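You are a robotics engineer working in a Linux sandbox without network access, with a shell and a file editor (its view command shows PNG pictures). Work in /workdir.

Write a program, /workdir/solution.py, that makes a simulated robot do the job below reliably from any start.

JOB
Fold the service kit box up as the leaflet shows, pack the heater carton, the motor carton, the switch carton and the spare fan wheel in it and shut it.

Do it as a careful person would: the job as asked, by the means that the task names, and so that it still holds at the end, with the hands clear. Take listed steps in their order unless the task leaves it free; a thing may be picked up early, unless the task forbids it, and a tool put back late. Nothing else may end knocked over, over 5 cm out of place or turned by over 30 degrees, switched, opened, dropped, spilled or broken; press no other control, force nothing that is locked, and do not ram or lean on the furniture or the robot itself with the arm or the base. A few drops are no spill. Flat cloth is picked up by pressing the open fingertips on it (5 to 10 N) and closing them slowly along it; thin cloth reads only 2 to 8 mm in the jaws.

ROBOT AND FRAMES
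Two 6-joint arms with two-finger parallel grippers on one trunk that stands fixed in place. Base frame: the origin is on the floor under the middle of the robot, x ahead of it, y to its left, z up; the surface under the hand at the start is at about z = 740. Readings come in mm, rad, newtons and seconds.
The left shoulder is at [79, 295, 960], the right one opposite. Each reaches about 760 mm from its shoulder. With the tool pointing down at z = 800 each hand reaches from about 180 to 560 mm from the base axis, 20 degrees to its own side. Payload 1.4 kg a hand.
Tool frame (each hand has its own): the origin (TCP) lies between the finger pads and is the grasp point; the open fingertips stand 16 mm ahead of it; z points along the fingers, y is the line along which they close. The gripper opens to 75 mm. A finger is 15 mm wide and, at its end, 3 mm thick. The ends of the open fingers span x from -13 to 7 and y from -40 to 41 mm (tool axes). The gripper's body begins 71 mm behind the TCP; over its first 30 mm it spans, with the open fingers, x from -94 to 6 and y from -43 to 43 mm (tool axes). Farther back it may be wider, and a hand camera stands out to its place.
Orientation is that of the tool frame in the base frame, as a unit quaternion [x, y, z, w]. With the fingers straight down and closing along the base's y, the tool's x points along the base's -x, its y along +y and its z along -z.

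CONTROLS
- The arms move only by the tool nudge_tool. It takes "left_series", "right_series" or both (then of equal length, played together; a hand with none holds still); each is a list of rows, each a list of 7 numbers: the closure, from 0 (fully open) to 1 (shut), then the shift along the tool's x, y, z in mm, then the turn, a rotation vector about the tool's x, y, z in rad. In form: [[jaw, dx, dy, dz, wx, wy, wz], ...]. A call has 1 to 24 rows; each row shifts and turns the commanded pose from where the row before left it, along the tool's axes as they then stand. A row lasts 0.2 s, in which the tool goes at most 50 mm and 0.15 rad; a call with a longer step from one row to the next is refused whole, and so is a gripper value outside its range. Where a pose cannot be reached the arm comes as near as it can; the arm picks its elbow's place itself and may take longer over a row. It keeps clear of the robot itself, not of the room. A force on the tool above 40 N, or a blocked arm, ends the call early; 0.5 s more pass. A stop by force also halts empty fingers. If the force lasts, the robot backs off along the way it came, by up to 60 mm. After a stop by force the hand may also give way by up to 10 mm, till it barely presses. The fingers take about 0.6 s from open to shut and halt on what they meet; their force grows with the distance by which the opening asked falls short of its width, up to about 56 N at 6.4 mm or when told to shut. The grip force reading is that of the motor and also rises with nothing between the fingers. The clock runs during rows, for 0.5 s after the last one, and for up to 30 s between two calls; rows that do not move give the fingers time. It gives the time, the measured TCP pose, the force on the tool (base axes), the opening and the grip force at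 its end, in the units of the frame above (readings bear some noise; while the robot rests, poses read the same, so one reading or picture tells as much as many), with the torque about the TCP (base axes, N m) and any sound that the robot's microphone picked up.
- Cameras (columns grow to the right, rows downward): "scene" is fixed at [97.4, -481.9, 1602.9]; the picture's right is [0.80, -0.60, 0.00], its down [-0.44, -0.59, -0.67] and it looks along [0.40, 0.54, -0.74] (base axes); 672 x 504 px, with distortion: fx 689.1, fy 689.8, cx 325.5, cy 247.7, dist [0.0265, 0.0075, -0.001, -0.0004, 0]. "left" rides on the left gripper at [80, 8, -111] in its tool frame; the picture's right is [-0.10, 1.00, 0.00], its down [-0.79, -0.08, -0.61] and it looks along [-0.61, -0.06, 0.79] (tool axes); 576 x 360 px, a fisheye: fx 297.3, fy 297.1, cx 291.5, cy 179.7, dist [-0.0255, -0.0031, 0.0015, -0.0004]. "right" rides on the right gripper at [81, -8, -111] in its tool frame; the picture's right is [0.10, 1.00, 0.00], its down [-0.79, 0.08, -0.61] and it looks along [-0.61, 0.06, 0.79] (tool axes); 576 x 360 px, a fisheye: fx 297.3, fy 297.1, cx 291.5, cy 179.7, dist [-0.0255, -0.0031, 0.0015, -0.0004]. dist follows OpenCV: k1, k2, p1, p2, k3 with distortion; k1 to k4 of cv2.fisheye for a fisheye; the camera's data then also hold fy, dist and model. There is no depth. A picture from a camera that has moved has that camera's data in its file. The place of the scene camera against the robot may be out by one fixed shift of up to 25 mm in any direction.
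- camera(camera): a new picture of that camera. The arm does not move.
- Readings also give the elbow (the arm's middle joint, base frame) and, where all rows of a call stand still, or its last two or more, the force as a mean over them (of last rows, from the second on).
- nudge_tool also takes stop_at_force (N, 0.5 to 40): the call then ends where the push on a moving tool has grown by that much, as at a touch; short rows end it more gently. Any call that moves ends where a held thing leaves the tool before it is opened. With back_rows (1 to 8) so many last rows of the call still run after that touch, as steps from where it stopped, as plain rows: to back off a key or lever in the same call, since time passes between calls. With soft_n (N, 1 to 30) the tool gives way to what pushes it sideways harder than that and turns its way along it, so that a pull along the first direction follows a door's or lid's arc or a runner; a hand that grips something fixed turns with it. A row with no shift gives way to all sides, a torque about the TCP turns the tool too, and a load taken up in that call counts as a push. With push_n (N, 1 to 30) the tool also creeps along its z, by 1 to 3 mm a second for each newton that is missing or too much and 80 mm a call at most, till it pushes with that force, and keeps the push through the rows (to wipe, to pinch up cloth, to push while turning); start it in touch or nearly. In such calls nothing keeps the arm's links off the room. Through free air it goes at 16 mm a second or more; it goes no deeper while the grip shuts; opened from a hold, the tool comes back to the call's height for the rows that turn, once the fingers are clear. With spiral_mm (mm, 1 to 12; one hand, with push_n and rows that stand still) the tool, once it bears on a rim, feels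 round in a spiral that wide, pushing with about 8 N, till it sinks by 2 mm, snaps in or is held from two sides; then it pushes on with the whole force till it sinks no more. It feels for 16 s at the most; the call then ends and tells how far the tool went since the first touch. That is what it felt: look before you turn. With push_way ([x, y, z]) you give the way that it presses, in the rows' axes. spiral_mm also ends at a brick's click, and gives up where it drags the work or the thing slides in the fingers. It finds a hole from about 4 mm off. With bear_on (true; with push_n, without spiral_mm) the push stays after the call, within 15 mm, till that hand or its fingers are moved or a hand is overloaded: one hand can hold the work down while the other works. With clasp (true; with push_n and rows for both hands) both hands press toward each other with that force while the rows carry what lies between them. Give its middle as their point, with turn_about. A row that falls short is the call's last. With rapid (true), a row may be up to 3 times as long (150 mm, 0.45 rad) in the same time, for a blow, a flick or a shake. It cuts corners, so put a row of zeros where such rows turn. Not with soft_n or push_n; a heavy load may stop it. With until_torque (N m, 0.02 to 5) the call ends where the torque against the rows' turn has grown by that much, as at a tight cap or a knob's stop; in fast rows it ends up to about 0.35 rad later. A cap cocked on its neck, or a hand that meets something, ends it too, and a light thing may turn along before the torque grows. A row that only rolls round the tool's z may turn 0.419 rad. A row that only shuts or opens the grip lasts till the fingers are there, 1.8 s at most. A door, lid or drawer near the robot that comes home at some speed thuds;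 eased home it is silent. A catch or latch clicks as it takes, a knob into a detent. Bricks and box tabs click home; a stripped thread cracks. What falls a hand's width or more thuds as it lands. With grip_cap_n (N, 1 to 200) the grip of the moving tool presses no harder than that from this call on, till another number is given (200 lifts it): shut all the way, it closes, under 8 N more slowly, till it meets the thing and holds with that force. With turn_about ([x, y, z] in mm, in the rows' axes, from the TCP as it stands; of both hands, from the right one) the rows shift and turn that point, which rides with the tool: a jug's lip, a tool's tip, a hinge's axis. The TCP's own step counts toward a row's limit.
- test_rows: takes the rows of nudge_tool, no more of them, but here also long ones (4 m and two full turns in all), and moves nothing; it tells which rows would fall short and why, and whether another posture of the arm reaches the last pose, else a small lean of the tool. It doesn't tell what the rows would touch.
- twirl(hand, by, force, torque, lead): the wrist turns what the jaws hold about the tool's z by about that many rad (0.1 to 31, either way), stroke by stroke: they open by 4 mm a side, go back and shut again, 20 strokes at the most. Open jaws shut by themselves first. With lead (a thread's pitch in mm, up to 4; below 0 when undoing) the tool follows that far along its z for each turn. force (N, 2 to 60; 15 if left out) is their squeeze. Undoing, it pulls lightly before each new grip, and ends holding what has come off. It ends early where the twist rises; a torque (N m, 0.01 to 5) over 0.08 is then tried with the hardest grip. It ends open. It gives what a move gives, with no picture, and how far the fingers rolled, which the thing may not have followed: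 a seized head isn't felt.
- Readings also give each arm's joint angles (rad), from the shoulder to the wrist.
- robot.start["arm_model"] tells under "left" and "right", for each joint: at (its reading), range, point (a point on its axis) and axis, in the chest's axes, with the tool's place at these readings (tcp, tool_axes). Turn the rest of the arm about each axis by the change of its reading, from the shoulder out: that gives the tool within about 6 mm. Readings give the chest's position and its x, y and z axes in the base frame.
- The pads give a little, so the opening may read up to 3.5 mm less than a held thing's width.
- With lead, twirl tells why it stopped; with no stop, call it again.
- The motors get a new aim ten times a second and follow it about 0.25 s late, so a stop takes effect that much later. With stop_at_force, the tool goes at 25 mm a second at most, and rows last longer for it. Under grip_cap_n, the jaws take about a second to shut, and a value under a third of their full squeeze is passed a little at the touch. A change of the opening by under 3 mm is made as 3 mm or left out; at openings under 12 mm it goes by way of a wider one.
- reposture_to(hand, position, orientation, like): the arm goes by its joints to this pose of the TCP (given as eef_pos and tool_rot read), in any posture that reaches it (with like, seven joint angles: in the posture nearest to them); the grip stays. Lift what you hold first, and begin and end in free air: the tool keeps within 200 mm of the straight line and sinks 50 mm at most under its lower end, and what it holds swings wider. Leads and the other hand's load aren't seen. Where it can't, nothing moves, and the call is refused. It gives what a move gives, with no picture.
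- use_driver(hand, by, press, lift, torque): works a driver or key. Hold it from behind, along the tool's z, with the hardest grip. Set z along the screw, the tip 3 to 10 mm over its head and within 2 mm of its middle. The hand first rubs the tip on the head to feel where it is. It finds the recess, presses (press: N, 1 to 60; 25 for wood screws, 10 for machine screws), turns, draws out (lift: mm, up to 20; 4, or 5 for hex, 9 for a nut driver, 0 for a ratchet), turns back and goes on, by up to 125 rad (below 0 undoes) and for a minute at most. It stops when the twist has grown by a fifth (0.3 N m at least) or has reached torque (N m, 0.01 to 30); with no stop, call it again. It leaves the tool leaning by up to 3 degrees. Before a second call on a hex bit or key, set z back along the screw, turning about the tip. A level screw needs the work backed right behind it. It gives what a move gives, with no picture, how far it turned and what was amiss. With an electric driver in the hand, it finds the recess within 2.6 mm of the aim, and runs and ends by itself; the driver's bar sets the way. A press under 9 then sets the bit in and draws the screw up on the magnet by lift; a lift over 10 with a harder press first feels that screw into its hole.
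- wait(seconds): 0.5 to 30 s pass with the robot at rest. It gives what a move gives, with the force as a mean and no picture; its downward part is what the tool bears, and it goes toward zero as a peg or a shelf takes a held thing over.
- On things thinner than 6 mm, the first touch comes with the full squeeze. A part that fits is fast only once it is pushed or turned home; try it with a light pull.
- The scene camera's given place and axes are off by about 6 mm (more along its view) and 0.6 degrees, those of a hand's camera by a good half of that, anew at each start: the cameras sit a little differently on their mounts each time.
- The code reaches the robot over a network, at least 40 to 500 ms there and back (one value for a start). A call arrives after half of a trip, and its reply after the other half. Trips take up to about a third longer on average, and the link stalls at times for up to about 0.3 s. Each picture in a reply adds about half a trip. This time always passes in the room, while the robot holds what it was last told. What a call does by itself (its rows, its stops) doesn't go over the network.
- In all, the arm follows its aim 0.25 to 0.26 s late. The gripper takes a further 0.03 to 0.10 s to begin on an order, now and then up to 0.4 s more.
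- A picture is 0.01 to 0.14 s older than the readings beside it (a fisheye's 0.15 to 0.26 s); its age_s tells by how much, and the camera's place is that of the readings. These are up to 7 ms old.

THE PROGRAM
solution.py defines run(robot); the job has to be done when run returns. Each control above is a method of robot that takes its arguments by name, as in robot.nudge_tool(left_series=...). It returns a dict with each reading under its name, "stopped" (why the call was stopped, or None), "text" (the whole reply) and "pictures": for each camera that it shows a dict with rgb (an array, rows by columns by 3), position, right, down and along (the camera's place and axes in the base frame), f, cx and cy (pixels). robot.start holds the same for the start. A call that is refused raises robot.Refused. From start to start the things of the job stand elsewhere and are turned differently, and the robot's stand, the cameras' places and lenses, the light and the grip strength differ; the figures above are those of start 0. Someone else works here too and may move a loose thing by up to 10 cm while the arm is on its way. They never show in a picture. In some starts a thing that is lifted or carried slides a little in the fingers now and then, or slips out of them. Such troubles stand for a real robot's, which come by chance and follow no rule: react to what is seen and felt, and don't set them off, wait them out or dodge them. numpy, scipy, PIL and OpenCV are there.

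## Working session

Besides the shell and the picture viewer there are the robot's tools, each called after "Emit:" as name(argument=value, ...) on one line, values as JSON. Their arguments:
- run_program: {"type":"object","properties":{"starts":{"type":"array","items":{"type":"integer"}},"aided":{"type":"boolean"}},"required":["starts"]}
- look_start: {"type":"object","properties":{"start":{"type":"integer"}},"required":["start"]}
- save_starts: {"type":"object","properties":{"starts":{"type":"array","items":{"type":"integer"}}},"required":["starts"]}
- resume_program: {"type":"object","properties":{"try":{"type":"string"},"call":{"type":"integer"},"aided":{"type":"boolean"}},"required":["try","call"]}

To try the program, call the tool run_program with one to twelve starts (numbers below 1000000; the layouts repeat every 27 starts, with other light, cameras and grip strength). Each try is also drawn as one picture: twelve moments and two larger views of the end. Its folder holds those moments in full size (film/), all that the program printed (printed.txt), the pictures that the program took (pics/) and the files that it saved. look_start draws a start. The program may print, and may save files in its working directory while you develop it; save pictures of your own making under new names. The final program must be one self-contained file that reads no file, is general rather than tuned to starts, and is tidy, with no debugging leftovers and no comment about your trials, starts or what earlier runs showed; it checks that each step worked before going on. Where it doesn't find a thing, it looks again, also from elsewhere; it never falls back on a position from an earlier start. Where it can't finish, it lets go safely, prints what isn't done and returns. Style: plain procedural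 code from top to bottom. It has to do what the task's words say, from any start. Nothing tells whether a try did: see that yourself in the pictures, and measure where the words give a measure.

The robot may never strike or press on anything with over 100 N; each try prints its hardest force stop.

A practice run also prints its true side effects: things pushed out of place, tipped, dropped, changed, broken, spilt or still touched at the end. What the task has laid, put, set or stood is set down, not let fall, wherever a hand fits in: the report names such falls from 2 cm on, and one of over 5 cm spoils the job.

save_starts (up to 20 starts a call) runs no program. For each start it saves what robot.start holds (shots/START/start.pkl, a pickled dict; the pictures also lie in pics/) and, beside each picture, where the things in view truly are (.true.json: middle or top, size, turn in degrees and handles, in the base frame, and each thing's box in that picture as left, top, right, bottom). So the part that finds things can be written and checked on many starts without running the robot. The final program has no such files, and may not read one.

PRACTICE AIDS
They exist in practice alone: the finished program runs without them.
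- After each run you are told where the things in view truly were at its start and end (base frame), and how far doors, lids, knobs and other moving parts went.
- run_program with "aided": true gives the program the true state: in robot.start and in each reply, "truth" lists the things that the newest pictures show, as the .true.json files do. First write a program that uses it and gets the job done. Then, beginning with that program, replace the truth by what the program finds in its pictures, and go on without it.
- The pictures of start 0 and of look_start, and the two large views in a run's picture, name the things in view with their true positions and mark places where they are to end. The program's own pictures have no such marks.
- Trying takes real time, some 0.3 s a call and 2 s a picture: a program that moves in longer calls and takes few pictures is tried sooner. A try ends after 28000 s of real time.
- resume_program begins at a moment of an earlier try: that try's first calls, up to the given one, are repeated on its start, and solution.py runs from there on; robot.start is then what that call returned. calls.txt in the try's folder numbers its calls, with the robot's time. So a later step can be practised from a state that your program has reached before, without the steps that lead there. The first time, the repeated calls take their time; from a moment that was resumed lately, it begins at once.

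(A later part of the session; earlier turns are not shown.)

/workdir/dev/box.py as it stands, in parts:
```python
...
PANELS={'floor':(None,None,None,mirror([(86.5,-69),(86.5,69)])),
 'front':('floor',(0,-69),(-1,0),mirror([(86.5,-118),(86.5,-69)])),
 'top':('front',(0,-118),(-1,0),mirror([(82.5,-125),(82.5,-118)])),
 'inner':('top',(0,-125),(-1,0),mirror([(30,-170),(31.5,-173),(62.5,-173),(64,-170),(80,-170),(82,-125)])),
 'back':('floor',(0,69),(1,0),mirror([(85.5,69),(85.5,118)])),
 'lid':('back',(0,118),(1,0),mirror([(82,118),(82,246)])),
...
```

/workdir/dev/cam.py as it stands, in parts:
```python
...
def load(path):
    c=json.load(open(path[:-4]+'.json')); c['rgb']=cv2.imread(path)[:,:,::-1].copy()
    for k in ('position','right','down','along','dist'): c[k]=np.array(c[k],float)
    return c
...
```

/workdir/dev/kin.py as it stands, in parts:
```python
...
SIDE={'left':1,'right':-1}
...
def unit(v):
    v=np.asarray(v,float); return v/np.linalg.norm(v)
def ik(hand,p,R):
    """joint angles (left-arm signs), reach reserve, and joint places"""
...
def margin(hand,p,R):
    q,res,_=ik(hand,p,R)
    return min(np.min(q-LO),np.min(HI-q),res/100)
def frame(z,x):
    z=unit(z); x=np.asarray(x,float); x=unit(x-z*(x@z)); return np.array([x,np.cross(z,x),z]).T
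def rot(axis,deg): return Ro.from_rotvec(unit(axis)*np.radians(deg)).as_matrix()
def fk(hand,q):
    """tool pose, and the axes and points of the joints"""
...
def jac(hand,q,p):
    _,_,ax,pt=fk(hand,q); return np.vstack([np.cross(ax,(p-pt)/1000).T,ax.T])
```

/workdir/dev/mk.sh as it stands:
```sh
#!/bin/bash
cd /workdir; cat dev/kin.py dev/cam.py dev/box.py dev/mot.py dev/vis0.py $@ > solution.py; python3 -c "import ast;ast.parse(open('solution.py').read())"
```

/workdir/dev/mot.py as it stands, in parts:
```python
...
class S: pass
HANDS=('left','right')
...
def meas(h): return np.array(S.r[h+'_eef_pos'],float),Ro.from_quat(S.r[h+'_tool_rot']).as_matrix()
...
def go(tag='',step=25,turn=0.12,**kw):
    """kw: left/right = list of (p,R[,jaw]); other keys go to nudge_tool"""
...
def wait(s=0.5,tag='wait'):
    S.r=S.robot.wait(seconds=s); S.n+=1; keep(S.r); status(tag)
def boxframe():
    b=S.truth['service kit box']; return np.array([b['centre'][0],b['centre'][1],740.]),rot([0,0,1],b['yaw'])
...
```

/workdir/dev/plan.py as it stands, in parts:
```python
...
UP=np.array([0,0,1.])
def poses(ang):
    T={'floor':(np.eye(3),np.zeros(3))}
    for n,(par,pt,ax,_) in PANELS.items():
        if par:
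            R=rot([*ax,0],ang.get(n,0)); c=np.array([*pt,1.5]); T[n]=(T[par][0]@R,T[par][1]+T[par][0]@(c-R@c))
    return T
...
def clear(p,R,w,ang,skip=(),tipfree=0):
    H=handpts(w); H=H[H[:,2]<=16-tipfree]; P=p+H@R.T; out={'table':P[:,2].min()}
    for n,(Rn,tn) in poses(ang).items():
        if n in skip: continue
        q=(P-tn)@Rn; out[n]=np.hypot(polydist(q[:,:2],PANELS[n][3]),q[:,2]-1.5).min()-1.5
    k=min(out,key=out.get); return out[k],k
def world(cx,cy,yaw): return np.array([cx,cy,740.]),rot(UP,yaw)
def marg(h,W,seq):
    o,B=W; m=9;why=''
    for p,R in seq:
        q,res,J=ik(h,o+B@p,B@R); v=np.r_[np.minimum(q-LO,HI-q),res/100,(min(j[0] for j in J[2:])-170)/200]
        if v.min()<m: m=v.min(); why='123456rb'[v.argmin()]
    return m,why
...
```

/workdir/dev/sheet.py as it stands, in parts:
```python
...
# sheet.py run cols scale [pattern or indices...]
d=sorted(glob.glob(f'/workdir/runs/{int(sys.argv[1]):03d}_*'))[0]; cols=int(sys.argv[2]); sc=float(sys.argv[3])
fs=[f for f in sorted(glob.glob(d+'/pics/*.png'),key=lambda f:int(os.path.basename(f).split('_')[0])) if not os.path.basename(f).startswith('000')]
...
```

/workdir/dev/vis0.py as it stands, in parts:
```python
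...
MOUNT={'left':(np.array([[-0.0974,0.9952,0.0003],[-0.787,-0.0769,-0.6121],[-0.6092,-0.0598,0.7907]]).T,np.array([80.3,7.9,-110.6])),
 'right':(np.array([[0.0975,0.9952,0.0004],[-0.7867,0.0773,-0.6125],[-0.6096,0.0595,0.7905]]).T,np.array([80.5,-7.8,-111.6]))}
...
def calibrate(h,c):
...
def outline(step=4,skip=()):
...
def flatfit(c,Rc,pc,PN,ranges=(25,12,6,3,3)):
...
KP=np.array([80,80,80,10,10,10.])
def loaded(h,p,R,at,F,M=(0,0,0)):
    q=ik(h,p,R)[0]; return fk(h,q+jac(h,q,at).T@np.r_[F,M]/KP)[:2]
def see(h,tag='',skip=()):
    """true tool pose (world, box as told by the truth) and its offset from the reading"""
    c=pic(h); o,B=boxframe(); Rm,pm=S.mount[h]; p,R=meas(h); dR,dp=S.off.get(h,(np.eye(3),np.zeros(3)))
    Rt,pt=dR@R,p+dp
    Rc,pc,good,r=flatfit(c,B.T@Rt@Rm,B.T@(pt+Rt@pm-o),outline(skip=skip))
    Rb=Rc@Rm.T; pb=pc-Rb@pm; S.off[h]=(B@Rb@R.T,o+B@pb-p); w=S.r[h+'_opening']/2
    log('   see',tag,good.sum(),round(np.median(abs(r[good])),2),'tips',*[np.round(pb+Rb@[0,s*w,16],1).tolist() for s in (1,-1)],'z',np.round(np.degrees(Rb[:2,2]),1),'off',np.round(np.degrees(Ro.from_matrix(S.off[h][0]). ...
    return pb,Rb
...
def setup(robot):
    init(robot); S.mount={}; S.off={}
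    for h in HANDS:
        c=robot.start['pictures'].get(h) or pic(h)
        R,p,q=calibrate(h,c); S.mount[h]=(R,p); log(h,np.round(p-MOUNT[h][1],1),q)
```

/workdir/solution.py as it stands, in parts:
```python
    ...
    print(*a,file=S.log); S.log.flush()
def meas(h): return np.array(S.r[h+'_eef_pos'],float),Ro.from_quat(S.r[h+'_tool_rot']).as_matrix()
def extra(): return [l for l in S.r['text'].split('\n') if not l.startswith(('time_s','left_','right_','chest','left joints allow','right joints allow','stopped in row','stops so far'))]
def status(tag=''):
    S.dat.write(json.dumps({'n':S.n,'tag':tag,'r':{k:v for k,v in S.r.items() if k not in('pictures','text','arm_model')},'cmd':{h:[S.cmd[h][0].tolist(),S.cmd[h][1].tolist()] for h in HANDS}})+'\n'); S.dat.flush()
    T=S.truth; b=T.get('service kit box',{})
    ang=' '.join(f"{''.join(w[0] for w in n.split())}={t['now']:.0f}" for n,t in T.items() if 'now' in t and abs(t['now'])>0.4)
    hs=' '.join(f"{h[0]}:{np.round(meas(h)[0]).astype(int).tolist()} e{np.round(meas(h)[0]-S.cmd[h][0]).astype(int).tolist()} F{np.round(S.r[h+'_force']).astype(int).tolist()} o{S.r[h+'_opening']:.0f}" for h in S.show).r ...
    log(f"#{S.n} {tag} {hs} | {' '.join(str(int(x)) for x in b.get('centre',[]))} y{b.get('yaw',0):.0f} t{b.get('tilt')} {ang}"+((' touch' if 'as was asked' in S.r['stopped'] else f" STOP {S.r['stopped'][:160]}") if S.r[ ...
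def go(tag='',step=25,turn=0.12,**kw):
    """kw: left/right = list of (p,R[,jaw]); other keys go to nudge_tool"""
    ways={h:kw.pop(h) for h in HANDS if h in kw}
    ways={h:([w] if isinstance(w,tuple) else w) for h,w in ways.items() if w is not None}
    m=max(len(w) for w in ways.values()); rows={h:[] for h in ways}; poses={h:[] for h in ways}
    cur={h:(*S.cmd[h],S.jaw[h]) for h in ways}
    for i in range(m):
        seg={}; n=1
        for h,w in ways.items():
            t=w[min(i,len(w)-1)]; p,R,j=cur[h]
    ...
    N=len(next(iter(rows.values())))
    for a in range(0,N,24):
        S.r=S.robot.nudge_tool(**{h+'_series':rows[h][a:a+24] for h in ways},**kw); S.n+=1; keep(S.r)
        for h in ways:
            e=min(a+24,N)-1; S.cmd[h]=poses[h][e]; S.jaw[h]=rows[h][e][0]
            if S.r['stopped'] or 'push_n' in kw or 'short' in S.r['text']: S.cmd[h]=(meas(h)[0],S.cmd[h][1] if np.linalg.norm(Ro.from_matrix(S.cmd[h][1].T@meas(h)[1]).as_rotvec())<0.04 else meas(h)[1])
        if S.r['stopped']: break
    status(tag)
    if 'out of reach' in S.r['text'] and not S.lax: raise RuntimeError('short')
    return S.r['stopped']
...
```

```bash
cd /workdir/dev; cat > p4.py <<'E'
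from p2 import *
def scoopseq(name,at,l,f):
    _,pt,ax,poly=PANELS[name]; ax=np.array([*ax,0.]); out=np.cross(UP,ax); H=np.array([*at,3.])
    R0=rot(out,l)@frame(-UP,f*ax); seq=[]
    for th,w,a in ((-4,72,22),(15,70,22),(36,64,22),(0,4,2),(32,4,2)):
        R=rot(ax,th)@R0; seq.append((H-out*a+rot(ax,th)@out*w/2-R[:,2]*16,R))
    return seq
for cx,cy,yaw in [(400,40,180),(400,40,190),(400,70,180),(400,70,190),(400,10,180),(400,10,190),(420,50,185)]:
    W=world(cx,cy,yaw); print(cx,cy,yaw)
    for name,at,hs in (('sideR',(86.5,-10),'l'),('sideL',(-86.5,-10),'l'),('wingR',(82,200),'r'),('wingL',(-82,200),'r'),('flap',(0,246),'r'),('flap',(40,246),'r')):
        for h in ('left','right'):
            if h[0] not in hs: continue
            row=[]
            for l in (0,10,20,30):
                best=max((*marg(h,W,scoopseq(name,at,s*l,f)),s,f) for f in (1,-1) for s in (1,-1))
                row.append(f'{best[0]:5.2f}{best[1]}{"+-"[best[2]<0]}{"+-"[best[3]<0]}')
            print('  ',name,h[0],*row)
    base={'sideR':90,'sideL':90,'fearR':90,'fearL':90,'bearR':90,'bearL':90,'front':90,'top':90,'inner':90}
    for h in ('left','right'):
        res=[]
        for wall,pts in (('front',[(x,-65.5,38) for x in (-45,0,45)]),('side',[(x,y,38) for x in (86.5,-86.5) for y in (-25,25)])):
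          for pt in pts:
            for b in range(-70,71,10):
              for f in (1,-1):
                n=np.array([0,1.,0]) if wall=='front' else np.array([1.,0,0]); z=rot(n,b)@-UP; R=np.array([np.cross(f*n,z),f*n,z]).T; c=np.array([0,69,1.5])
                m,why=marg(h,W,[(c+rot([-1,0,0],t)@(pt-c),rot([-1,0,0],t)@R) for t in (0,30,60,93)])
                if m>0 and clear(np.array(pt),R,10,base,skip=('front','top','inner','fearR','fearL') if wall=='front' else ('sideR' if pt[0]>0 else 'sideL',))[0]>2: res.append((round(m,2),why,pt,b,f))
        print('   tip',h,sorted(res)[::-1][:3])
E
python3 p4.py | sed 's/np.float64//g'
```

```text
400 40 180
   sideR l  0.064++  0.234++  0.394++  0.47b++
   sideL l  0.006++  0.13r--  0.34r--  0.53r--
   wingR r  0.224+-  0.304--  0.374--  0.446-+
   wingL r  0.45r++  0.60r++  0.694++  0.716++
   flap r  0.424++  0.684++  0.835++  0.643++
   flap r  0.514++  0.734++  0.663++  0.473++
   tip left []
   tip right [((0.18), '4', (86.5, 25, 38), 20, 1), ((0.17), 'r', (86.5, -25, 38), 10, 1), ((0.04), '4', (86.5, 25, 38), 10, 1)]
400 40 190
   sideR l  0.134++  0.354++  0.48b++  0.42b++
   sideL l -0.02r+-  0.26r--  0.52r--  0.78r--
   wingR r  0.124++  0.174-+  0.214-+  0.234-+
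   wingL r  0.26r+-  0.29r+-  0.28r+-  0.29r++
   flap r  0.464++  0.784++  0.855++  0.825++
   flap r  0.584++  0.864++  0.845++  0.663++
   tip left []
   tip right [((0.27), '5', (86.5, 25, 38), 20, 1), ((0.09), '5', (86.5, 25, 38), 10, 1), ((0.09), '5', (86.5, -25, 38), 10, 1)]
400 70 180
   sideR l  0.134++  0.264++  0.404++  0.47b++
   sideL l  0.066++  0.27r--  0.45r--  0.62r--
   wingR r  0.194+-  0.284--  0.384--  0.464--
   wingL r  0.33r++  0.50r++  0.65r++  0.77r++
   flap r  0.324++  0.584++  0.835++  0.673++
   flap r  0.424++  0.634++  0.693++  0.513++
   tip left []
   tip right []
400 70 190
   sideR l  0.184++  0.374++  0.48b++  0.42b++
   sideL l  0.12r+-  0.38r--  0.63r--  0.79b--
   wingR r  0.094++  0.164-+  0.214-+  0.264-+
   wingL r  0.19r+-  0.23r+-  0.25r+-  0.24r++
   flap r  0.354++  0.684++  0.845++  0.805++
   flap r  0.484++  0.764++  0.835++  0.693++
   tip left []
   tip right [((0.18), '4', (86.5, 25, 38), 20, 1), ((0.14), '5', (86.5, 25, 38), 10, 1), ((0.13), '5', (86.5, -25, 38), 10, 1)]
400 10 180
   sideR l -0.044++  0.184++  0.384++  0.48b++
   sideL l -0.066++  0.036-+  0.21r--  0.43r--
   wingR r  0.254+-  0.346-+  0.414-+  0.454-+
   wingL r  0.544++  0.624++  0.684++  0.646++
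   flap r  0.514++  0.784++  0.813++  0.613++
   flap r  0.594++  0.834++  0.633++  0.443++
   tip left []
   tip right [((0.32), '4', (86.5, 25, 38), 20, 1), ((0.17), '5', (86.5, 25, 38), 10, 1), ((0.16), '5', (86.5, -25, 38), 10, 1)]
400 10 190
   sideR l  0.044++  0.314++  0.49b++  0.42b++
   sideL l -0.18r+-  0.12r--  0.40r--  0.68r--
   wingR r  0.154++  0.174-+  0.194-+  0.204-+
   wingL r  0.33r+-  0.32r+-  0.33r++  0.32r++
   flap r  0.564++  0.884++  0.865++  0.823++
   flap r  0.674++  0.895++  0.843++  0.643++
   tip left []
   tip right [((0.26), '5', (86.5, 25, 38), 20, 1), ((0.23), '4', (86.5, 25, 38), 30, 1), ((0.06), 'r', (-86.5, 25, 38), 10, -1)]
420 50 185
   sideR l  0.014++  0.214++  0.404++  0.54b++
   sideL l -0.046++  0.06r--  0.28r--  0.49r--
   wingR r  0.134++  0.204-+  0.264-+  0.314-+
   wingL r  0.27r+-  0.33r+-  0.36r+-  0.35r+-
   flap r  0.354++  0.664++  0.835++  0.795++
   flap r  0.474++  0.744++  0.835++  0.653++
   tip left []
   tip right [((0.17), '5', (86.5, 25, 38), 10, 1), ((0.15), '4', (86.5, 25, 38), 20, 1), ((0.1), 'r', (86.5, -25, 38), 10, 1)]
```

```bash
cd /workdir; cat > dev/e2.py <<'E'
def run(robot):
    setup(robot); S.box=boxframe(); o,B=S.box; rng=np.random.default_rng(1); out=[]
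    for h in HANDS:
        S.show=(h,); sd=SIDE[h]; home=S.cmd[h]
        for g in HANDS: go('park',step=40,**{g:(np.array([300,380*SIDE[g],950.]),frame(-UP,[-1,0,0]))})
        n=0
        while n<22:
            p=o+B@np.array([rng.uniform(-110,110),rng.uniform(-100,220),rng.uniform(70,150)])
            rad=unit([p[0]-60,p[1]-300*sd,0]); z=unit(-UP+rad*rng.uniform(-.2,.9)+np.cross(UP,rad)*rng.uniform(-.8,.8))
            R=frame(z,rot(UP,rng.uniform(-100,100))@-rad)
            if margin(h,p,R)<.15 or ik(h,p,R)[2][3][0]<220 or (p+R@[88,0,-121])[2]<860: continue
            c=p+R@[80,0,-111]; d=R@[-.61,0,.79]
            if d[2]>-.5 or np.linalg.norm(c+d*(740-c[2])/d[2]-o-B@[0,55,0])>150: continue
            q0=ik(h,*S.cmd[h])[0]; q1=ik(h,p,R)[0]
            go('to',step=40,**{h:[fk(h,q0+(q1-q0)*k/8)[:2] for k in range(1,9)]}); wait(.5)
            pb,Rb=see(h); n+=1
            out.append((h,S.r[h+'_joint angles'],meas(h),pb,Rb,S.r[h+'_force'],S.r[h+'_ft_torque'],S.cmd[h])); pickle.dump((out,S.box,S.mount),open('cal.pkl','wb'))
E
dev/mk.sh dev/e2.py
```

```text
(no output)
```

Emit:
run_program(starts=[26], aided=true)

```text
start 26: the program ran to its end; ended at 297 s after 140 calls; force stops 0; side effects: none; picture: runs/015_start26/film.png
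truly, at the start (base frame, mm): service kit box middle [411.0, 146.0, 741.0], turned -173.0 degrees; heater carton middle [345.0, 362.0, 753.0], turned -177.0 degrees; service kit box inside top [411.0, 144.0, 743.0], turned -173.0 degrees; motor carton middle [616.0, 331.0, 753.0], turned -78.0 degrees; switch carton middle [382.0, -192.0, 751.0], turned -148.0 degrees; spare fan wheel middle [296.0, -179.0, 748.0], turned 173.0 degrees; service kit box right lid wing middle [334.0, -50.0, 741.0], turned to 0.0 degrees (shut 90.0, open 0.0); service kit box right back ear middle [312.0, 40.0, 741.0], turned to 0.0 degrees (shut 90.0, open 0.0); service kit box right side middle [301.0, 133.0, 741.0], turned to 0.0 degrees (shut 90.0, open 0.0); service kit box lid middle [433.0, -35.0, 741.0], turned to -0.0 degrees (shut 90.0, open 0.0); service kit box back wall middle [422.0, 53.0, 741.0], turned to -0.0 degrees (shut 90.0, open 0.0); service kit box lid flap middle [443.0, -118.0, 741.0], turned to 0.0 degrees (shut 90.0, open 0.0); service kit box right front ear middle [289.0, 227.0, 741.0], turned to -0.0 degrees (shut 90.0, open 0.0); service kit box left lid wing middle [533.0, -26.0, 741.0], turned to 0.0 degrees (shut 90.0, open 0.0); service kit box left back ear middle [532.0, 67.0, 741.0], turned to 0.0 degrees (shut 90.0, open 0.0); service kit box front wall middle [400.0, 239.0, 741.0], turned to -0.0 degrees (shut 90.0, open 0.0)
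truly, at the end (base frame, mm): service kit box middle [411.0, 146.0, 741.0], turned -173.0 degrees; heater carton middle [345.0, 362.0, 753.0], turned -177.0 degrees; service kit box inside top [411.0, 144.0, 743.0], turned -173.0 degrees; motor carton middle [616.0, 331.0, 753.0], turned -78.0 degrees; switch carton middle [382.0, -192.0, 751.0], turned -148.0 degrees; spare fan wheel middle [296.0, -179.0, 748.0], turned 173.0 degrees; service kit box lid middle [433.0, -35.0, 741.0], turned to -0.0 degrees (shut 90.0, open 0.0); service kit box right lid wing middle [334.0, -50.0, 741.0], turned to 0.0 degrees (shut 90.0, open 0.0); service kit box back wall middle [422.0, 53.0, 741.0], turned to -0.0 degrees (shut 90.0, open 0.0); service kit box right back ear middle [312.0, 40.0, 741.0], turned to 0.0 degrees (shut 90.0, open 0.0); service kit box lid flap middle [443.0, -118.0, 741.0], turned to 0.0 degrees (shut 90.0, open 0.0); service kit box left lid wing middle [533.0, -26.0, 741.0], turned to 0.0 degrees (shut 90.0, open 0.0); service kit box left back ear middle [532.0, 67.0, 741.0], turned to 0.0 degrees (shut 90.0, open 0.0); service kit box right side middle [301.0, 133.0, 741.0], turned to 0.0 degrees (shut 90.0, open 0.0); service kit box inner wall middle [393.0, 294.0, 741.0], turned to -0.0 degrees (shut 90.0, open 0.0); service kit box wall top middle [396.0, 267.0, 741.0], turned to -0.0 degrees (shut 90.0, open 0.0)
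truly, parts that move: service kit box right lid wing turns from 90 (shut) to 0 (open) degrees: 0 at the start, 0 to 0 on the way, 0 at the end; service kit box right back ear turns from 90 (shut) to 0 (open) degrees: 0 at the start, 0 to 0 on the way, 0 at the end; service kit box right side turns from 90 (shut) to 0 (open) degrees: 0 at the start, 0 to 0 on the way, 0 at the end; service kit box lid turns from 90 (shut) to 0 (open) degrees: -0 at the start, -0 to -0 on the way, -0 at the end; service kit box back wall turns from 90 (shut) to 0 (open) degrees: -0 at the start, -0 to -0 on the way, -0 at the end; service kit box lid flap turns from 90 (shut) to 0 (open) degrees: 0 at the start, 0 to 0 on the way, 0 at the end; service kit box right front ear turns from 90 (shut) to 0 (open) degrees: -0 at the start, -0 to -0 on the way, -0 at the end; service kit box left lid wing turns from 90 (shut) to 0 (open) degrees: 0 at the start, 0 to 0 on the way, 0 at the end
```

```bash
cd /workdir; grep see runs/015*/log.txt | sed 's/tips.* z //' | cut -c1-220
```

```text
   see  197 0.26 [-11.  -20.4] off [-0.3 -3.3 -2.3] [ 0.1 -8.3 -2.7]
   see  188 0.23 [16.3 19.6] off [-0.5 -4.8 -2.5] [-5.5 -5.2 -6.1]
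   see  145 0.25 [ -7.5 -15.9] off [-0.8 -3.7 -2.6] [-0.2 -7.7 -1.7]
   see  207 0.24 [1.8 7.9] off [ 1.9 -4.3 -2.6] [ 0.9 -5.  -1.7]
   see  203 0.24 [14.1 10.8] off [ 1.5 -4.8 -3.1] [-0.4 -4.8 -6.4]
   see  191 0.23 [14.3 11.5] off [ 0.6 -4.6 -2.8] [-1.4 -1.2 -7.5]
   see  228 0.24 [-21.7  -7. ] off [ 1.3 -3.7 -1.5] [-1.  -6.2  4.1]
   see  217 0.25 [-25.9  22.3] off [-0.2 -4.2 -1.2] [-4.5 -5.   6.1]
   see  213 0.24 [-7.1 38.5] off [ 1.4 -4.9 -1.4] [-3.8 -2.7 -0.8]
   see  223 0.23 [-2.3 13.1] off [-0.  -4.5 -2.2] [-3.2 -3.8 -1.1]
   see  133 0.24 [-34.5 -17.3] off [ 0.6 -3.2 -1.5] [-3.  -8.2  5.1]
   see  200 0.24 [-30.7  -1. ] off [ 2.  -3.7 -1.1] [-2.3 -7.6 10.7]
   see  215 0.25 [25.9 15.6] off [-0.8 -4.8 -2.7] [-5.8 -3.9 -8.9]
   see  182 0.24 [8.9 1.4] off [ 0.  -4.5 -2.7] [ 0.6 -6.  -7. ]
   see  141 0.26 [ 3.2 17.6] off [ 0.8 -4.7 -2.6] [-5.1 -4.1 -4.7]
   see  159 0.18 [-24.5  12.7] off [ 1.5 -4.5 -0.9] [-2.8 -6.5  9.7]
   see  149 0.22 [-0.4 30.5] off [ 1.5 -4.2 -2.3] [-5.  -4.5 -4.2]
   see  219 0.25 [ 3.1 13.4] off [ 1.6 -4.2 -2.3] [-0.5 -3.1 -3.8]
   see  192 0.25 [-8.8 -9.1] off [ 1.  -4.  -2.4] [  1.1 -10.9   2.9]
   see  193 0.24 [ 7.3 14.5] off [ 1.5 -4.1 -2.9] [ 0.3 -4.6 -4.7]
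   see  171 0.24 [-24.9   4. ] off [ 1.7 -3.8 -1. ] [-1.3 -7.8  8.1]
   see  178 0.25 [-15.5  -2. ] off [-0.2 -3.7 -2.2] [-2.4 -6.9  0.3]
   see  269 0.24 [-3.3 10. ] off [ 1.8 -0.7  3.3] [-1.8  6.3 -3.4]
   see  175 0.23 [-16.6 -10.6] off [ 0.5 -1.8  3.6] [-1.6  8.2  4. ]
   see  152 0.22 [-10.8 -28.8] off [ 1.3 -3.5  3.7] [-5.9  1.2  2.1]
   see  155 0.24 [ -1.5 -35.9] off [ 1.7 -4.3  3.3] [-5.2  1.2  0.4]
   see  182 0.21 [ -6.6 -12.2] off [ 1.3 -1.6  3.5] [-3.4  3.9 -1. ]
   see  249 0.24 [ -8.9 -11.8] off [ 1.4 -1.3  3.5] [-5.1  3.2 -1.5]
   see  119 0.25 [ -4.9 -38. ] off [ 1.5 -3.7  3.2] [-4.3  1.1  3.7]
   see  154 0.21 [-10.3 -18. ] off [ 1.1 -2.6  3.6] [-0.3  7.1  5.1]
   see  130 0.25 [ -8.3 -36.3] off [ 1.2 -4.2  3.3] [-4.5  1.3  2.3]
   see  215 0.23 [ -0.6 -25.3] off [ 1.5 -3.2  3.3] [1.5 3.6 1.1]
   see  119 0.24 [ -5.9 -30. ] off [ 1.3 -3.4  3.6] [-4.5  1.3  0.8]
   see  181 0.23 [ -2.7 -23.7] off [ 1.4 -2.4  3.5] [-2.1  2.1  0.3]
   see  171 0.24 [  9.3 -29.2] off [ 2.6 -3.5  3. ] [-4.5  1.1 -0.1]
   see  216 0.22 [-13.3  -3. ] off [ 0.9 -1.   3.4] [-3.7  4.9 -0.8]
   see  184 0.25 [-31.5 -13. ] off [-0.1 -2.3  3.3] [-3.2  7.3  4.6]
   see  166 0.24 [-26.4 -20.6] off [-0.3 -2.4  3.4] [-2.8  7.7  7.1]
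   see  190 0.24 [-11.   -4.2] off [ 1.2 -1.8  3.7] [-3.  10.4  2.8]
   see  179 0.25 [-23.5 -21.4] off [ 0.  -2.8  3.7] [-3.1  9.   6.7]
   see  185 0.25 [-5.5 -2.2] off [ 1.4 -1.4  3.7] [-2.5  8.9 -1.7]
   see  136 0.24 [-10.5 -35.9] off [ 1.1 -4.3  3.5] [-5.4  1.2  2.4]
   see  138 0.26 [-10.9 -35. ] off [ 1.1 -3.8  3.3] [-7.1  0.9  3.3]
   see  158 0.23 [-39.4  -0.8] off [-0.1 -1.9  3. ] [-5.4  6.1  1.6]
```

```bash
cd /workdir/dev; cat > p5.py <<'E'
import pickle
from kin import *
from scipy.optimize import least_squares
D,(o0,B0),mount=pickle.load(open('../runs/015_start26/cal.pkl','rb'))
Q=[ik(d[0],*d[2])[0] for d in D]
def grav(h,q):
    p,R,ax,pt=fk(h,q); com=[(pt[1]+pt[2])/2,(pt[2]+pt[3])/2,(pt[3]+pt[4])/2,pt[4]+R[:,2]*50]; m=[1.5,1.0,.5,.9]; first=[1,2,3,5]
    return np.array([sum(m[k]*9.81*ax[j]@np.cross((com[k]-pt[j])/1000,[0,0,-1]) for k in range(4) if first[k]>=j) for j in range(6)])
G=[grav(d[0],q) for d,q in zip(D,Q)]
E=[ik(d[0],*d[7])[0]-q for d,q in zip(D,Q)]
def run(name,feats,show=True):
    n=len(feats)
    def res(x,full=False):
        o=o0+[x[0],x[1],0]; B=rot([0,0,1],x[2]+1e-9)@B0; r=[]
        for i,d in enumerate(D):
            k=3+(d[0]=='right')*6*n; dq=sum(x[k+6*j:k+6*j+6]*f(i) for j,f in enumerate(feats))
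            p,R=fk(d[0],Q[i]+np.radians(dq))[:2]
            r.append(np.r_[o+B@d[3]-p,np.degrees(Ro.from_matrix(B@d[4]@R.T).as_rotvec())*3])
        return np.array(r) if full else np.r_[np.ravel(r),x*.02]
    s=least_squares(res,np.zeros(3+12*n)); r=res(s.x,True)/[1,1,1,3,3,3]
    print(name,'box',np.round(s.x[:3],1),'rms L',np.round(r[:22].std(0),2),'R',np.round(r[22:].std(0),2)); print(np.round(s.x[3:].reshape(-1,6),2))
one=lambda i:1
run('off',[one]); run('off+grav',[one,lambda i:G[i]]); run('off+gain',[one,lambda i:Q[i]-[0,.5,1.6,1,0,0]]); run('off+grav+lash',[one,lambda i:G[i],lambda i:np.sign(E[i])])
E
python3 p5.py
```

```text
off box [11.2  0.4 -0.3] rms L [1.   1.54 0.77 0.47 0.21 0.28] R [1.12 1.05 1.35 0.33 0.28 0.21]
[[ 1.08 -0.38  0.55 -3.51  2.41 -1.79]
 [ 0.13  0.17 -0.29 -2.01  0.51  3.56]]
off+grav box [11.   0.8 -0.2] rms L [0.83 1.41 0.56 0.44 0.2  0.27] R [1.08 1.03 1.18 0.27 0.27 0.19]
[[ 1.05 -1.11  0.51 -3.53  2.44 -1.74]
 [ 0.    0.07  0.02  0.67 -0.66  0.  ]
 [ 0.09  0.04 -1.1  -2.14  0.45  3.6 ]
 [ 0.    0.02  0.16  0.51 -1.19  0.  ]]
off+gain box [12.5 -1.1 -0.5] rms L [0.9  1.22 0.49 0.46 0.21 0.23] R [1.06 0.97 1.07 0.29 0.28 0.19]
[[ 1.55 -0.07 -0.02 -3.35  2.4  -1.8 ]
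 [-0.77  0.03 -0.31 -0.74  0.05 -0.05]
 [ 0.22  0.12 -0.15 -2.32  0.48  3.63]
 [-0.18 -0.4  -0.63 -0.72  0.25  0.04]]
off+grav+lash box [11.5  1.4 -0.2] rms L [0.77 1.33 0.55 0.46 0.19 0.26] R [0.9  0.84 1.15 0.28 0.28 0.18]
[[ 0.94 -1.09  0.51 -3.5   2.4  -1.8 ]
 [ 0.    0.08  0.01  0.7  -0.13 -0.  ]
 [-0.02  0.   -0.    0.02  0.1  -0.01]
 [ 0.09  0.26 -1.54 -2.11  0.49  3.62]
 [ 0.    0.01  0.19  0.66 -1.03 -0.  ]
 [-0.11  0.    0.05  0.05 -0.05  0.06]]
```

```bash
cd /workdir/dev; cat >> p5.py <<'E'
print('----')
def run2(name,use):
    def res(x,full=False):
        o=o0+[x[0],x[1],0]; B=rot([0,0,1],x[2]+1e-9)@B0; r=[]
        for i,d in enumerate(D):
            y=x[3:].reshape(2,-1)[int(d[0]=='right')]*use
            p,R=fk(d[0],Q[i]+np.radians(y[:6]+y[15:21]*G[i]+y[24:30]*(Q[i]-[0,.5,1.6,1,0,0])))[:2]; p=p+R@y[6:9]+y[9:12]; R=R@Ro.from_rotvec(np.radians(y[12:15])).as_matrix()
            b=np.array([60,300*SIDE[d[0]],960]); Rb=Ro.from_rotvec(np.radians(y[21:24])).as_matrix(); p=b+Rb@(p-b); R=Rb@R
            r.append(np.r_[o+B@d[3]-p,np.degrees(Ro.from_matrix(B@d[4]@R.T).as_rotvec())*3])
        return np.array(r) if full else np.r_[np.ravel(r),x*.03,x[:3]*3]
    s=least_squares(res,np.zeros(3+60)); r=res(s.x,True)/[1,1,1,3,3,3]
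    print(name,'box',np.round(s.x[:3],1),'rms L',np.round(r[:22].std(0),2),'R',np.round(r[22:].std(0),2))
    for y in s.x[3:].reshape(2,-1): print('   ',np.round(y[use>0],1).tolist())
m=lambda *a:np.array([1. if any(i in range(*r) for r in a) else 0 for i in range(30)])
run2('q',m((0,6))); run2('q+base',m((0,6),(9,12))); run2('q+tool',m((0,9))); run2('q+tool+rot',m((0,9),(12,15))); run2('q+tool+base',m((0,12))); run2('q+tool+base+rot',m((0,15),(21,24)));run2('all',m((0,30)))
E
python3 p5.py | sed -n '/----/,$p'
```

```text
----
q box [3.  1.  0.1] rms L [1.32 2.03 1.64 0.59 0.32 0.28] R [1.3  1.5  1.58 0.32 0.27 0.21]
    [1.5, -1.7, 2.7, -4.3, 2.5, -1.0]
    [-0.5, -0.7, 1.1, -2.4, 0.5, 3.5]
q+base box [0. 0. 0.] rms L [1.1  1.46 0.6  0.46 0.22 0.28] R [1.12 0.99 1.24 0.3  0.29 0.22]
    [0.5, -0.2, 1.0, -4.1, 2.4, -2.0, -12.3, -4.3, 2.8]
    [0.0, 0.4, 0.0, -2.4, 0.6, 3.8, -9.3, -0.8, 2.8]
q+tool box [2.7 0.7 0. ] rms L [1.53 1.89 1.46 0.58 0.32 0.28] R [1.4  1.22 1.45 0.34 0.27 0.2 ]
    [1.6, -1.5, 2.8, -4.5, 2.5, -1.0, 0.1, -0.2, -2.0]
    [-0.6, -0.3, 1.1, -2.8, 0.5, 3.3, 0.5, -0.6, -3.1]
q+tool+rot box [2.7 0.7 0.1] rms L [1.6  2.01 1.4  0.34 0.37 0.18] R [1.43 1.23 1.44 0.29 0.21 0.18]
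    [1.6, -1.6, 3.0, -4.8, 2.7, -0.5, 0.1, 0.0, -1.9, 0.3, 0.4, 0.4]
    [-0.6, -0.4, 1.2, -2.9, 0.5, 2.2, 0.5, -1.5, -3.0, -0.0, 0.2, -1.1]
q+tool+base box [0. 0. 0.] rms L [1.16 1.26 0.62 0.46 0.22 0.28] R [1.   1.05 1.19 0.3  0.3  0.22]
    [0.5, -0.3, 1.0, -4.0, 2.4, -2.0, -0.7, 0.2, -0.2, -12.6, -4.7, 2.5]
    [0.1, 0.5, -0.2, -2.4, 0.6, 3.9, 0.7, 0.3, -1.3, -9.7, -0.2, 1.9]
q+tool+base+rot box [0. 0. 0.] rms L [1.1  1.21 0.5  0.22 0.3  0.16] R [0.96 0.88 1.04 0.24 0.22 0.14]
    [0.3, 0.3, 1.0, -4.1, 2.2, -1.2, -0.7, 0.7, -0.2, -13.1, -3.8, 1.7, 0.1, 0.5, 0.7, 0.0, -0.8, -0.3]
    [-0.0, 1.3, -0.1, -2.5, 1.0, 2.3, 0.4, -1.3, -1.6, -9.2, -1.1, 0.6, 0.1, 0.2, -1.2, 0.2, -1.1, 0.0]
all box [0. 0. 0.] rms L [0.82 0.77 0.35 0.15 0.22 0.16] R [0.69 0.79 0.84 0.18 0.23 0.12]
    [0.5, -1.6, 1.7, -3.5, 2.1, -1.2, -0.5, 0.8, -0.2, -12.9, -3.9, -2.3, 0.1, 0.6, 0.6, -0.0, 0.2, -0.2, 1.3, 6.9, -0.0, -0.0, -0.8, -0.5, -0.6, -0.8, -0.3, 0.2, 2.4, -0.0]
    [-0.3, 1.1, -0.3, -2.5, 1.1, 2.2, -0.2, -1.2, -2.7, -8.8, -1.1, -2.2, -0.0, 0.3, -1.3, -0.0, 0.0, 0.1, -0.0, 5.5, 0.0, 0.4, -1.4, 0.3, -0.8, -0.4, -0.4, -0.4, 1.3, 0.1]
```

```bash
cd /workdir
cat > dev/lib.py <<'E'
import json, os
from scipy.optimize import least_squares
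class S: pass
HANDS=('left','right'); UP=np.array([0,0,1.]); EX=np.array([1.,0,0]); EY=np.array([0,1.,0]); TABLE=740.
def log(*a): print(*a,file=S.log); S.log.flush()
def keep(r):
    if r.get('truth') is not None: S.truth={t['name'].replace('service kit box ',''):t for t in r['truth']}
def read(h): return np.array(S.r[h+'_eef_pos'],float),Ro.from_quat(S.r[h+'_tool_rot']).as_matrix()
def true_of(h,q,cal):
    p,R=fk(h,q+cal[:6])[:2]; return p+cal[6:],R
def now(h): return true_of(h,ik(h,*read(h))[0],S.cal[h])
def joints(h,p,R): return ik(h,p-S.cal[h][6:],R)[0]-S.cal[h][:6]
def opening(h): return S.r[h+'_opening']
def short(n): return ''.join(w[0] for w in n.split())+(n[-2] if n.endswith('wall') else '')
def status(tag):
    b=S.truth.get('service kit box',{})
    ang=' '.join(f"{short(n)}={t['now']:.0f}" for n,t in S.truth.items() if 'now' in t and abs(t['now'])>0.6 and abs(t['now']-S.shown.get(n,0))>.6)
    S.shown.update({n:t['now'] for n,t in S.truth.items() if 'now' in t and abs(t['now']-S.shown.get(n,0))>.6})
    o,B=S.box
    hs=' '.join(f"{h[0]}:{np.round(B.T@(now(h)[0]+16*now(h)[1][:,2]-o)).astype(int).tolist()} e{np.round(B.T@(now(h)[0]-S.want[h][0])).astype(int).tolist()} F{np.round(B.T@S.r[h+'_force']).astype(int).tolist()} o{opening(h):.0f} g{S.r[h+'_finger_force']:.0f}" for h in S.show).replace(', ',',')
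    bx=f"{' '.join(str(int(x)) for x in b.get('centre',[]))} y{b.get('yaw',0):.0f} t{b.get('tilt')}"
    ex=[l for l in S.r['text'].split('\n') if not l.startswith(('time_s','left_','right_','chest','left joints allow','right joints allow','stopped in row','stops so far'))]
    log(f"#{S.n} {tag} {hs} | {bx if bx!=S.bx else ''} {ang}"+(f" STOP {S.r['stopped'][:160]}" if S.r['stopped'] else '')+''.join('\n      >> '+l for l in ex)); S.bx=bx
def call(name,**kw):
    r=getattr(S.robot,name)(**kw); S.n+=1; keep(r)
    if name not in('camera','test_rows'): S.r=r
    return r
def way(p,R,w=None,F=None,at=None): return (np.array(p,float),R,w,F,at)
def inbox(p,R,w=None,F=None,at=None):
    o,B=S.box; return way(o+B@p,B@R,w,None if F is None else B@F,None if at is None else o+B@at)
def command(h,t):
    p,R,w,F,at=t; q=joints(h,p,R)
    if F is not None:
        at=p+16*R[:,2] if at is None else at
        q=q+jac(h,q+S.cal[h][:6],at-S.cal[h][6:]).T@np.r_[F[:3],F[3:] if len(F)>3 else (0,0,0)]/KP
    return fk(h,q)[:2]
def move(tag='',step=25,turn=0.12,**kw):
    ways={h:kw.pop(h) for h in HANDS if h in kw}
    ways={h:([w] if isinstance(w,tuple) else w) for h,w in ways.items()}
    m=max(len(w) for w in ways.values()); rows={h:[] for h in ways}; poses={h:[] for h in ways}
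    cur={h:(*S.cmd[h],S.jaw[h]) for h in ways}
    for i in range(m):
        seg={}; n=1
        for h,w in ways.items():
            t=w[min(i,len(w)-1)]; p,R,j=cur[h]; S.want[h]=t
            t=(*command(h,t),j if t[2] is None else float(np.clip(1-t[2]/75,0,1)))
            v=Ro.from_matrix(R.T@t[1]).as_rotvec(); seg[h]=(t,v)
            n=max(n,int(np.ceil(np.linalg.norm(t[0]-p)/step-1e-6)),int(np.ceil(np.linalg.norm(v)/turn-1e-6)))
        for h,(t,v) in seg.items():
            p,R,j=cur[h]; Rk=R
            for k in range(1,n+1):
                rows[h].append([float(x) for x in (np.clip(j+(t[2]-j)*k/n,0,1),*(Rk.T@(t[0]-p)/n),*(v/n))]); Rk=R@Ro.from_rotvec(v*k/n).as_matrix()
                poses[h].append((p+(t[0]-p)*k/n,Rk))
            cur[h]=t
    for h in ways:
        mg=min(margin(h,*q) for q in poses[h])
        if mg<0.02: log('   MARGIN',tag,h,round(mg,2),np.round(ik(h,*min(poses[h],key=lambda q:margin(h,*q)))[0],2))
    N=len(next(iter(rows.values())))
    for a in range(0,N,24):
        r=call('nudge_tool',**{h+'_series':rows[h][a:a+24] for h in ways},**kw)
        for h in ways:
            e=min(a+24,N)-1; S.cmd[h]=poses[h][e]; S.jaw[h]=rows[h][e][0]
        if r['stopped'] or 'out of reach' in r['text']:
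            status(tag); dump(); raise RuntimeError('stopped')
    status(tag)
def swing(tag,step=40,**ways):
    out={}
    for h,t in ways.items():
        q0=joints(h,*S.want[h][:2]); q1=joints(h,*t[:2]); out[h]=[way(*true_of(h,q0+(q1-q0)*k/6,S.cal[h]),t[2]) for k in range(1,7)]
    move(tag,step=step,turn=.145,**out)
def wait(s=0.5,tag='wait'): call('wait',seconds=s); status(tag)
def pic(c): return call('camera',camera=c)['pictures'][c]
KEEP=('cal','mount','cmd','jaw','want','box','ang','n','shown','F','K','items')
def dump(name=None):
    pickle.dump({k:getattr(S,k,None) for k in KEEP},open(f'state_{name or S.n}.pkl','wb')); log('   DUMP',name,S.n)
def begin(robot,state=None):
    S.robot=robot; S.r=robot.start; S.log=open('log.txt','w'); S.n=0; S.truth={}; S.show=HANDS; S.shown={}; S.bx=''; keep(S.r)
    if state:
        for k,v in pickle.loads(state).items(): setattr(S,k,v)
        return
    S.cal={h:np.zeros(9) for h in HANDS}; S.cmd={h:read(h) for h in HANDS}; S.jaw={h:0. for h in HANDS}; S.want={h:way(*read(h)) for h in HANDS}; S.mount={}; S.ang={}
    for h in HANDS:
        R,p,q=calibrate(h,robot.start['pictures'][h]); S.mount[h]=(R,p); log(h,np.round(p-MOUNT[h][1],1),round(q,2))
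    b=S.truth['service kit box']; S.box=(np.array([*b['centre'][:2],TABLE]),rot(UP,b['yaw']))
def look(h,skip=(),ranges=(25,12,6,3,3)):
    c=pic(h); o,B=S.box; Rm,pm=S.mount[h]; p,R=now(h)
    Rc,pc,good,r=flatfit(c,B.T@R@Rm,B.T@(p+R@pm-o),outline(skip=skip),ranges)
    Rb=Rc@Rm.T; pb=pc-Rb@pm; B=R@Rb.T; S.box=(p-B@pb,B); w=opening(h)/2
    log('   look',h[0],good.sum(),round(np.median(abs(r[good])),2),'tips',*[np.round(pb+Rb@[0,s*w,16],1).tolist() for s in (1,-1)],'box',np.round(S.box[0],1),np.round(np.degrees(B[:2,2]),1),round(np.degrees(np.arctan2(B[1,0],B[0,0])),1))
    return pb,Rb
def home(h,w=75): return way([300,330*SIDE[h],930],frame(-UP,-EX),w)
def pointing(h,p,lean,side=0,roll=0):
    rad=unit([p[0]-60,p[1]-300*SIDE[h],0]); return frame(-UP+rad*np.tan(np.radians(lean))+np.cross(UP,rad)*np.tan(np.radians(side)),rot(UP,roll)@-rad)
def calibrate_arms():
    seen=[]; o0,B0=S.box
    swing('home',left=home('left'),right=home('right'))
    for h in HANDS:
        S.show=(h,); mid=o0+B0@[0,55,0]
        for lean,side,roll,z in ((10,0,0,150),(30,25,-60,100),(5,-25,60,100),(35,-10,20,70)):
            p=mid+[0,50*SIDE[h],z]; R=pointing(h,p,lean,side*SIDE[h],roll*SIDE[h])
            while margin(h,p,R)<.15: p=p-unit([p[0]-60,p[1]-300*SIDE[h],0])*10
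            swing('cal',**{h:way(p,R)}); seen.append((h,ik(h,*read(h))[0],*look(h)))
        swing('home',**{h:home(h)})
    def res(x):
        o=o0+[x[0],x[1],0]; B=Ro.from_rotvec(UP*x[2]).as_matrix()@B0; r=[x[3:]/np.tile([.02,.02,.02,.05,.05,.05,12,12,5],2)]
        for h,q,pb,Rb in seen:
            p,R=true_of(h,q,x[3:].reshape(2,9)[HANDS.index(h)]); r+=[(o+B@pb-p)/1.,Ro.from_matrix(B@Rb@R.T).as_rotvec()/.005]
        for h,cal in zip(HANDS,x[3:].reshape(2,9)):
            p,R=home(h)[:2]; r.append((true_of(h,ik(h,p,R)[0],cal)[0]-p)/5)
        return np.concatenate(r)
    s=least_squares(res,np.zeros(21),x_scale='jac'); x=s.x
    S.cal=dict(zip(HANDS,x[3:].reshape(2,9))); S.box=(o0+[x[0],x[1],0],Ro.from_rotvec(UP*x[2]).as_matrix()@B0)
    for h in HANDS: S.want[h]=way(*true_of(h,ik(h,*S.cmd[h])[0],S.cal[h])); log(h,np.round(np.degrees(S.cal[h][:6]),1),np.round(S.cal[h][6:],1))
    log('cal rms',round(np.sqrt(np.mean(s.fun[18:]**2)),2),np.round(x[:3],2))
def tip(p,R,w=None,F=None): return way(np.asarray(p,float)-16*R[:,2],R,w,F)
def drag(o1,yaw1):
    o,B=S.box; yaw0=np.degrees(np.arctan2(B[1,0],B[0,0])); d=(yaw1-yaw0+180)%360-180
    spots={S.F:np.array([0,-45,3.]),S.K:np.array([0,165,3.])}; S.show=HANDS
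    def at(t,z,P):
        out={}
        for h,s in spots.items():
            p=o+(o1-o)*t+rot(UP,yaw0+d*t+1e-9)@s; p[2]=TABLE+3+z; out[h]=tip(p,pointing(h,p,25),0,-UP*P)
        return out
    swing('over',**at(0,70,0)); move('down',**at(0,14,0)); move('press',step=4,**at(0,0,6))
    n=int(max(np.linalg.norm(o1-o),abs(d)*2)/20)+1; path=[at(k/n,0,6) for k in range(1,n+1)]+[at(1,0,3),at(1,0,1)]
    move('drag',step=10,**{h:[w[h] for w in path] for h in HANDS}); move('lift',step=8,**{h:[at(1,10,0)[h],at(1,70,0)[h]] for h in HANDS})
    S.box=(o1,rot(UP,yaw1))
def hinge(name):
    _,pt,ax,poly=PANELS[name]; ax=np.array([*ax,0.]); out=np.cross(UP,ax)
    return np.array([*pt,1.5]),ax,out,max(np.array([[*q,0] for q in poly])@out)-np.array([*pt,0])@out
E
cat > dev/mk.sh <<'E'
#!/bin/bash
# mk.sh exp.py [RUN state]  : builds solution.py; with RUN and state name embeds that state for resume_program
cd /workdir; cat dev/kin.py dev/cam.py dev/box.py dev/vis0.py dev/lib.py > solution.py
if [ -n "$2" ]; then python3 - $2 $3 >> solution.py <<'P'
import sys,glob,pickle
d=glob.glob(f'runs/{int(sys.argv[1]):03d}_*')[0]; b=open(f'{d}/state_{sys.argv[2]}.pkl','rb').read(); print('STATE=',repr(b)); print(d[5:],'call',pickle.loads(b)['n'],file=sys.stderr)
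P
else echo "STATE=None" >> solution.py; fi
cat $1 >> solution.py; python3 -c "import ast;ast.parse(open('solution.py').read())"
E
python3 - <<'E'
s=open('/workdir/dev/vis0.py').read(); open('/workdir/dev/vis0.py','w').write(s[:s.index('def loaded')])
E
cat > dev/e1.py <<'E'
def run(robot):
    begin(robot); S.F,S.K='left','right'
    calibrate_arms(); drag(np.array([400,55,TABLE]),182); look('left'); swing('home',right=home('right')); dump('flat')
E
dev/mk.sh dev/e1.py
```

```text
(no output)
```

Emit:
run_program(starts=[5], aided=true)

```text
start 5: the program ran to its end; ended at 53 s after 26 calls; force stops 0; side effects: none; picture: runs/016_start5/film.png
truly, at the start (base frame, mm): service kit box middle [423.0, 6.0, 741.0], turned 172.0 degrees; heater carton middle [442.0, 275.0, 753.0], turned 2.0 degrees; service kit box inside top [422.0, 4.0, 743.0], turned 172.0 degrees; motor carton middle [692.0, 149.0, 753.0], turned -20.0 degrees; switch carton middle [465.0, -357.0, 751.0], turned -180.0 degrees; spare fan wheel middle [513.0, -282.0, 748.0], turned -163.0 degrees; service kit box right side middle [312.0, 20.0, 741.0], turned to 0.0 degrees (shut 90.0, open 0.0); service kit box right front ear middle [325.0, 114.0, 741.0], turned to -0.0 degrees (shut 90.0, open 0.0); service kit box right lid wing middle [299.0, -165.0, 741.0], turned to 0.0 degrees (shut 90.0, open 0.0); service kit box right back ear middle [300.0, -72.0, 741.0], turned to 0.0 degrees (shut 90.0, open 0.0); service kit box lid middle [399.0, -175.0, 741.0], turned to -0.0 degrees (shut 90.0, open 0.0); service kit box back wall middle [410.0, -87.0, 741.0], turned to -0.0 degrees (shut 90.0, open 0.0); service kit box front wall middle [435.0, 99.0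, 741.0], turned to -0.0 degrees (shut 90.0, open 0.0); service kit box wall top middle [439.0, 126.0, 741.0], turned to -0.0 degrees (shut 90.0, open 0.0); service kit box lid flap middle [388.0, -258.0, 741.0], turned to 0.0 degrees (shut 90.0, open 0.0); service kit box inner wall middle [442.0, 153.0, 741.0], turned to -0.0 degrees (shut 90.0, open 0.0)
truly, at the end (base frame, mm): service kit box middle [417.0, 29.0, 742.0], turned 176.0 degrees; heater carton middle [442.0, 275.0, 753.0], turned 2.0 degrees; service kit box inside top [417.0, 27.0, 743.0], turned 176.0 degrees; motor carton middle [692.0, 149.0, 753.0], turned -20.0 degrees; switch carton middle [465.0, -357.0, 751.0], turned -180.0 degrees; spare fan wheel middle [513.0, -282.0, 748.0], turned -163.0 degrees; service kit box front wall middle [424.0, 123.0, 742.0], turned to 0.0 degrees (shut 90.0, open 0.0); service kit box wall top middle [426.0, 150.0, 742.0], turned to 0.0 degrees (shut 90.0, open 0.0); service kit box right front ear middle [313.0, 131.0, 742.0], turned to 0.0 degrees (shut 90.0, open 0.0); service kit box inner wall middle [428.0, 178.0, 742.0], turned to 0.0 degrees (shut 90.0, open 0.0); service kit box right side middle [307.0, 37.0, 742.0], turned to 0.0 degrees (shut 90.0, open 0.0); service kit box left front ear middle [535.0, 116.0, 742.0], turned to 0.0 degrees (shut 90.0, open 0.0); service kit box left side middle [528.0, 21.0, 742.0], turned to 0.0 degrees (shut 90.0, open 0.0); service kit box back wall middle [411.0, -65.0, 742.0], turned to -0.0 degrees (shut 90.0, open 0.0); service kit box right back ear middle [300.0, -56.0, 742.0], turned to 0.0 degrees (shut 90.0, open 0.0); service kit box lid flap middle [399.0, -237.0, 742.0], turned to 0.0 degrees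 (shut 90.0, open 0.0)
truly, parts that move: service kit box right side turns from 90 (shut) to 0 (open) degrees: 0 at the start, 0 to 0 on the way, 0 at the end; service kit box right front ear turns from 90 (shut) to 0 (open) degrees: -0 at the start, -0 to -0 on the way, 0 at the end; service kit box right lid wing turns from 90 (shut) to 0 (open) degrees: 0 at the start, 0 to 0.1 on the way, 0.1 at the end; service kit box right back ear turns from 90 (shut) to 0 (open) degrees: 0 at the start, 0 to 0 on the way, 0 at the end; service kit box lid turns from 90 (shut) to 0 (open) degrees: -0 at the start, -0 to -0 on the way, 0 at the end; service kit box back wall turns from 90 (shut) to 0 (open) degrees: -0 at the start, -0 to -0 on the way, -0 at the end; service kit box front wall turns from 90 (shut) to 0 (open) degrees: -0 at the start, -0 to -0 on the way, 0 at the end; service kit box wall top turns from 90 (shut) to 0 (open) degrees: -0 at the start, -0 to -0 on the way, 0 at the end
```

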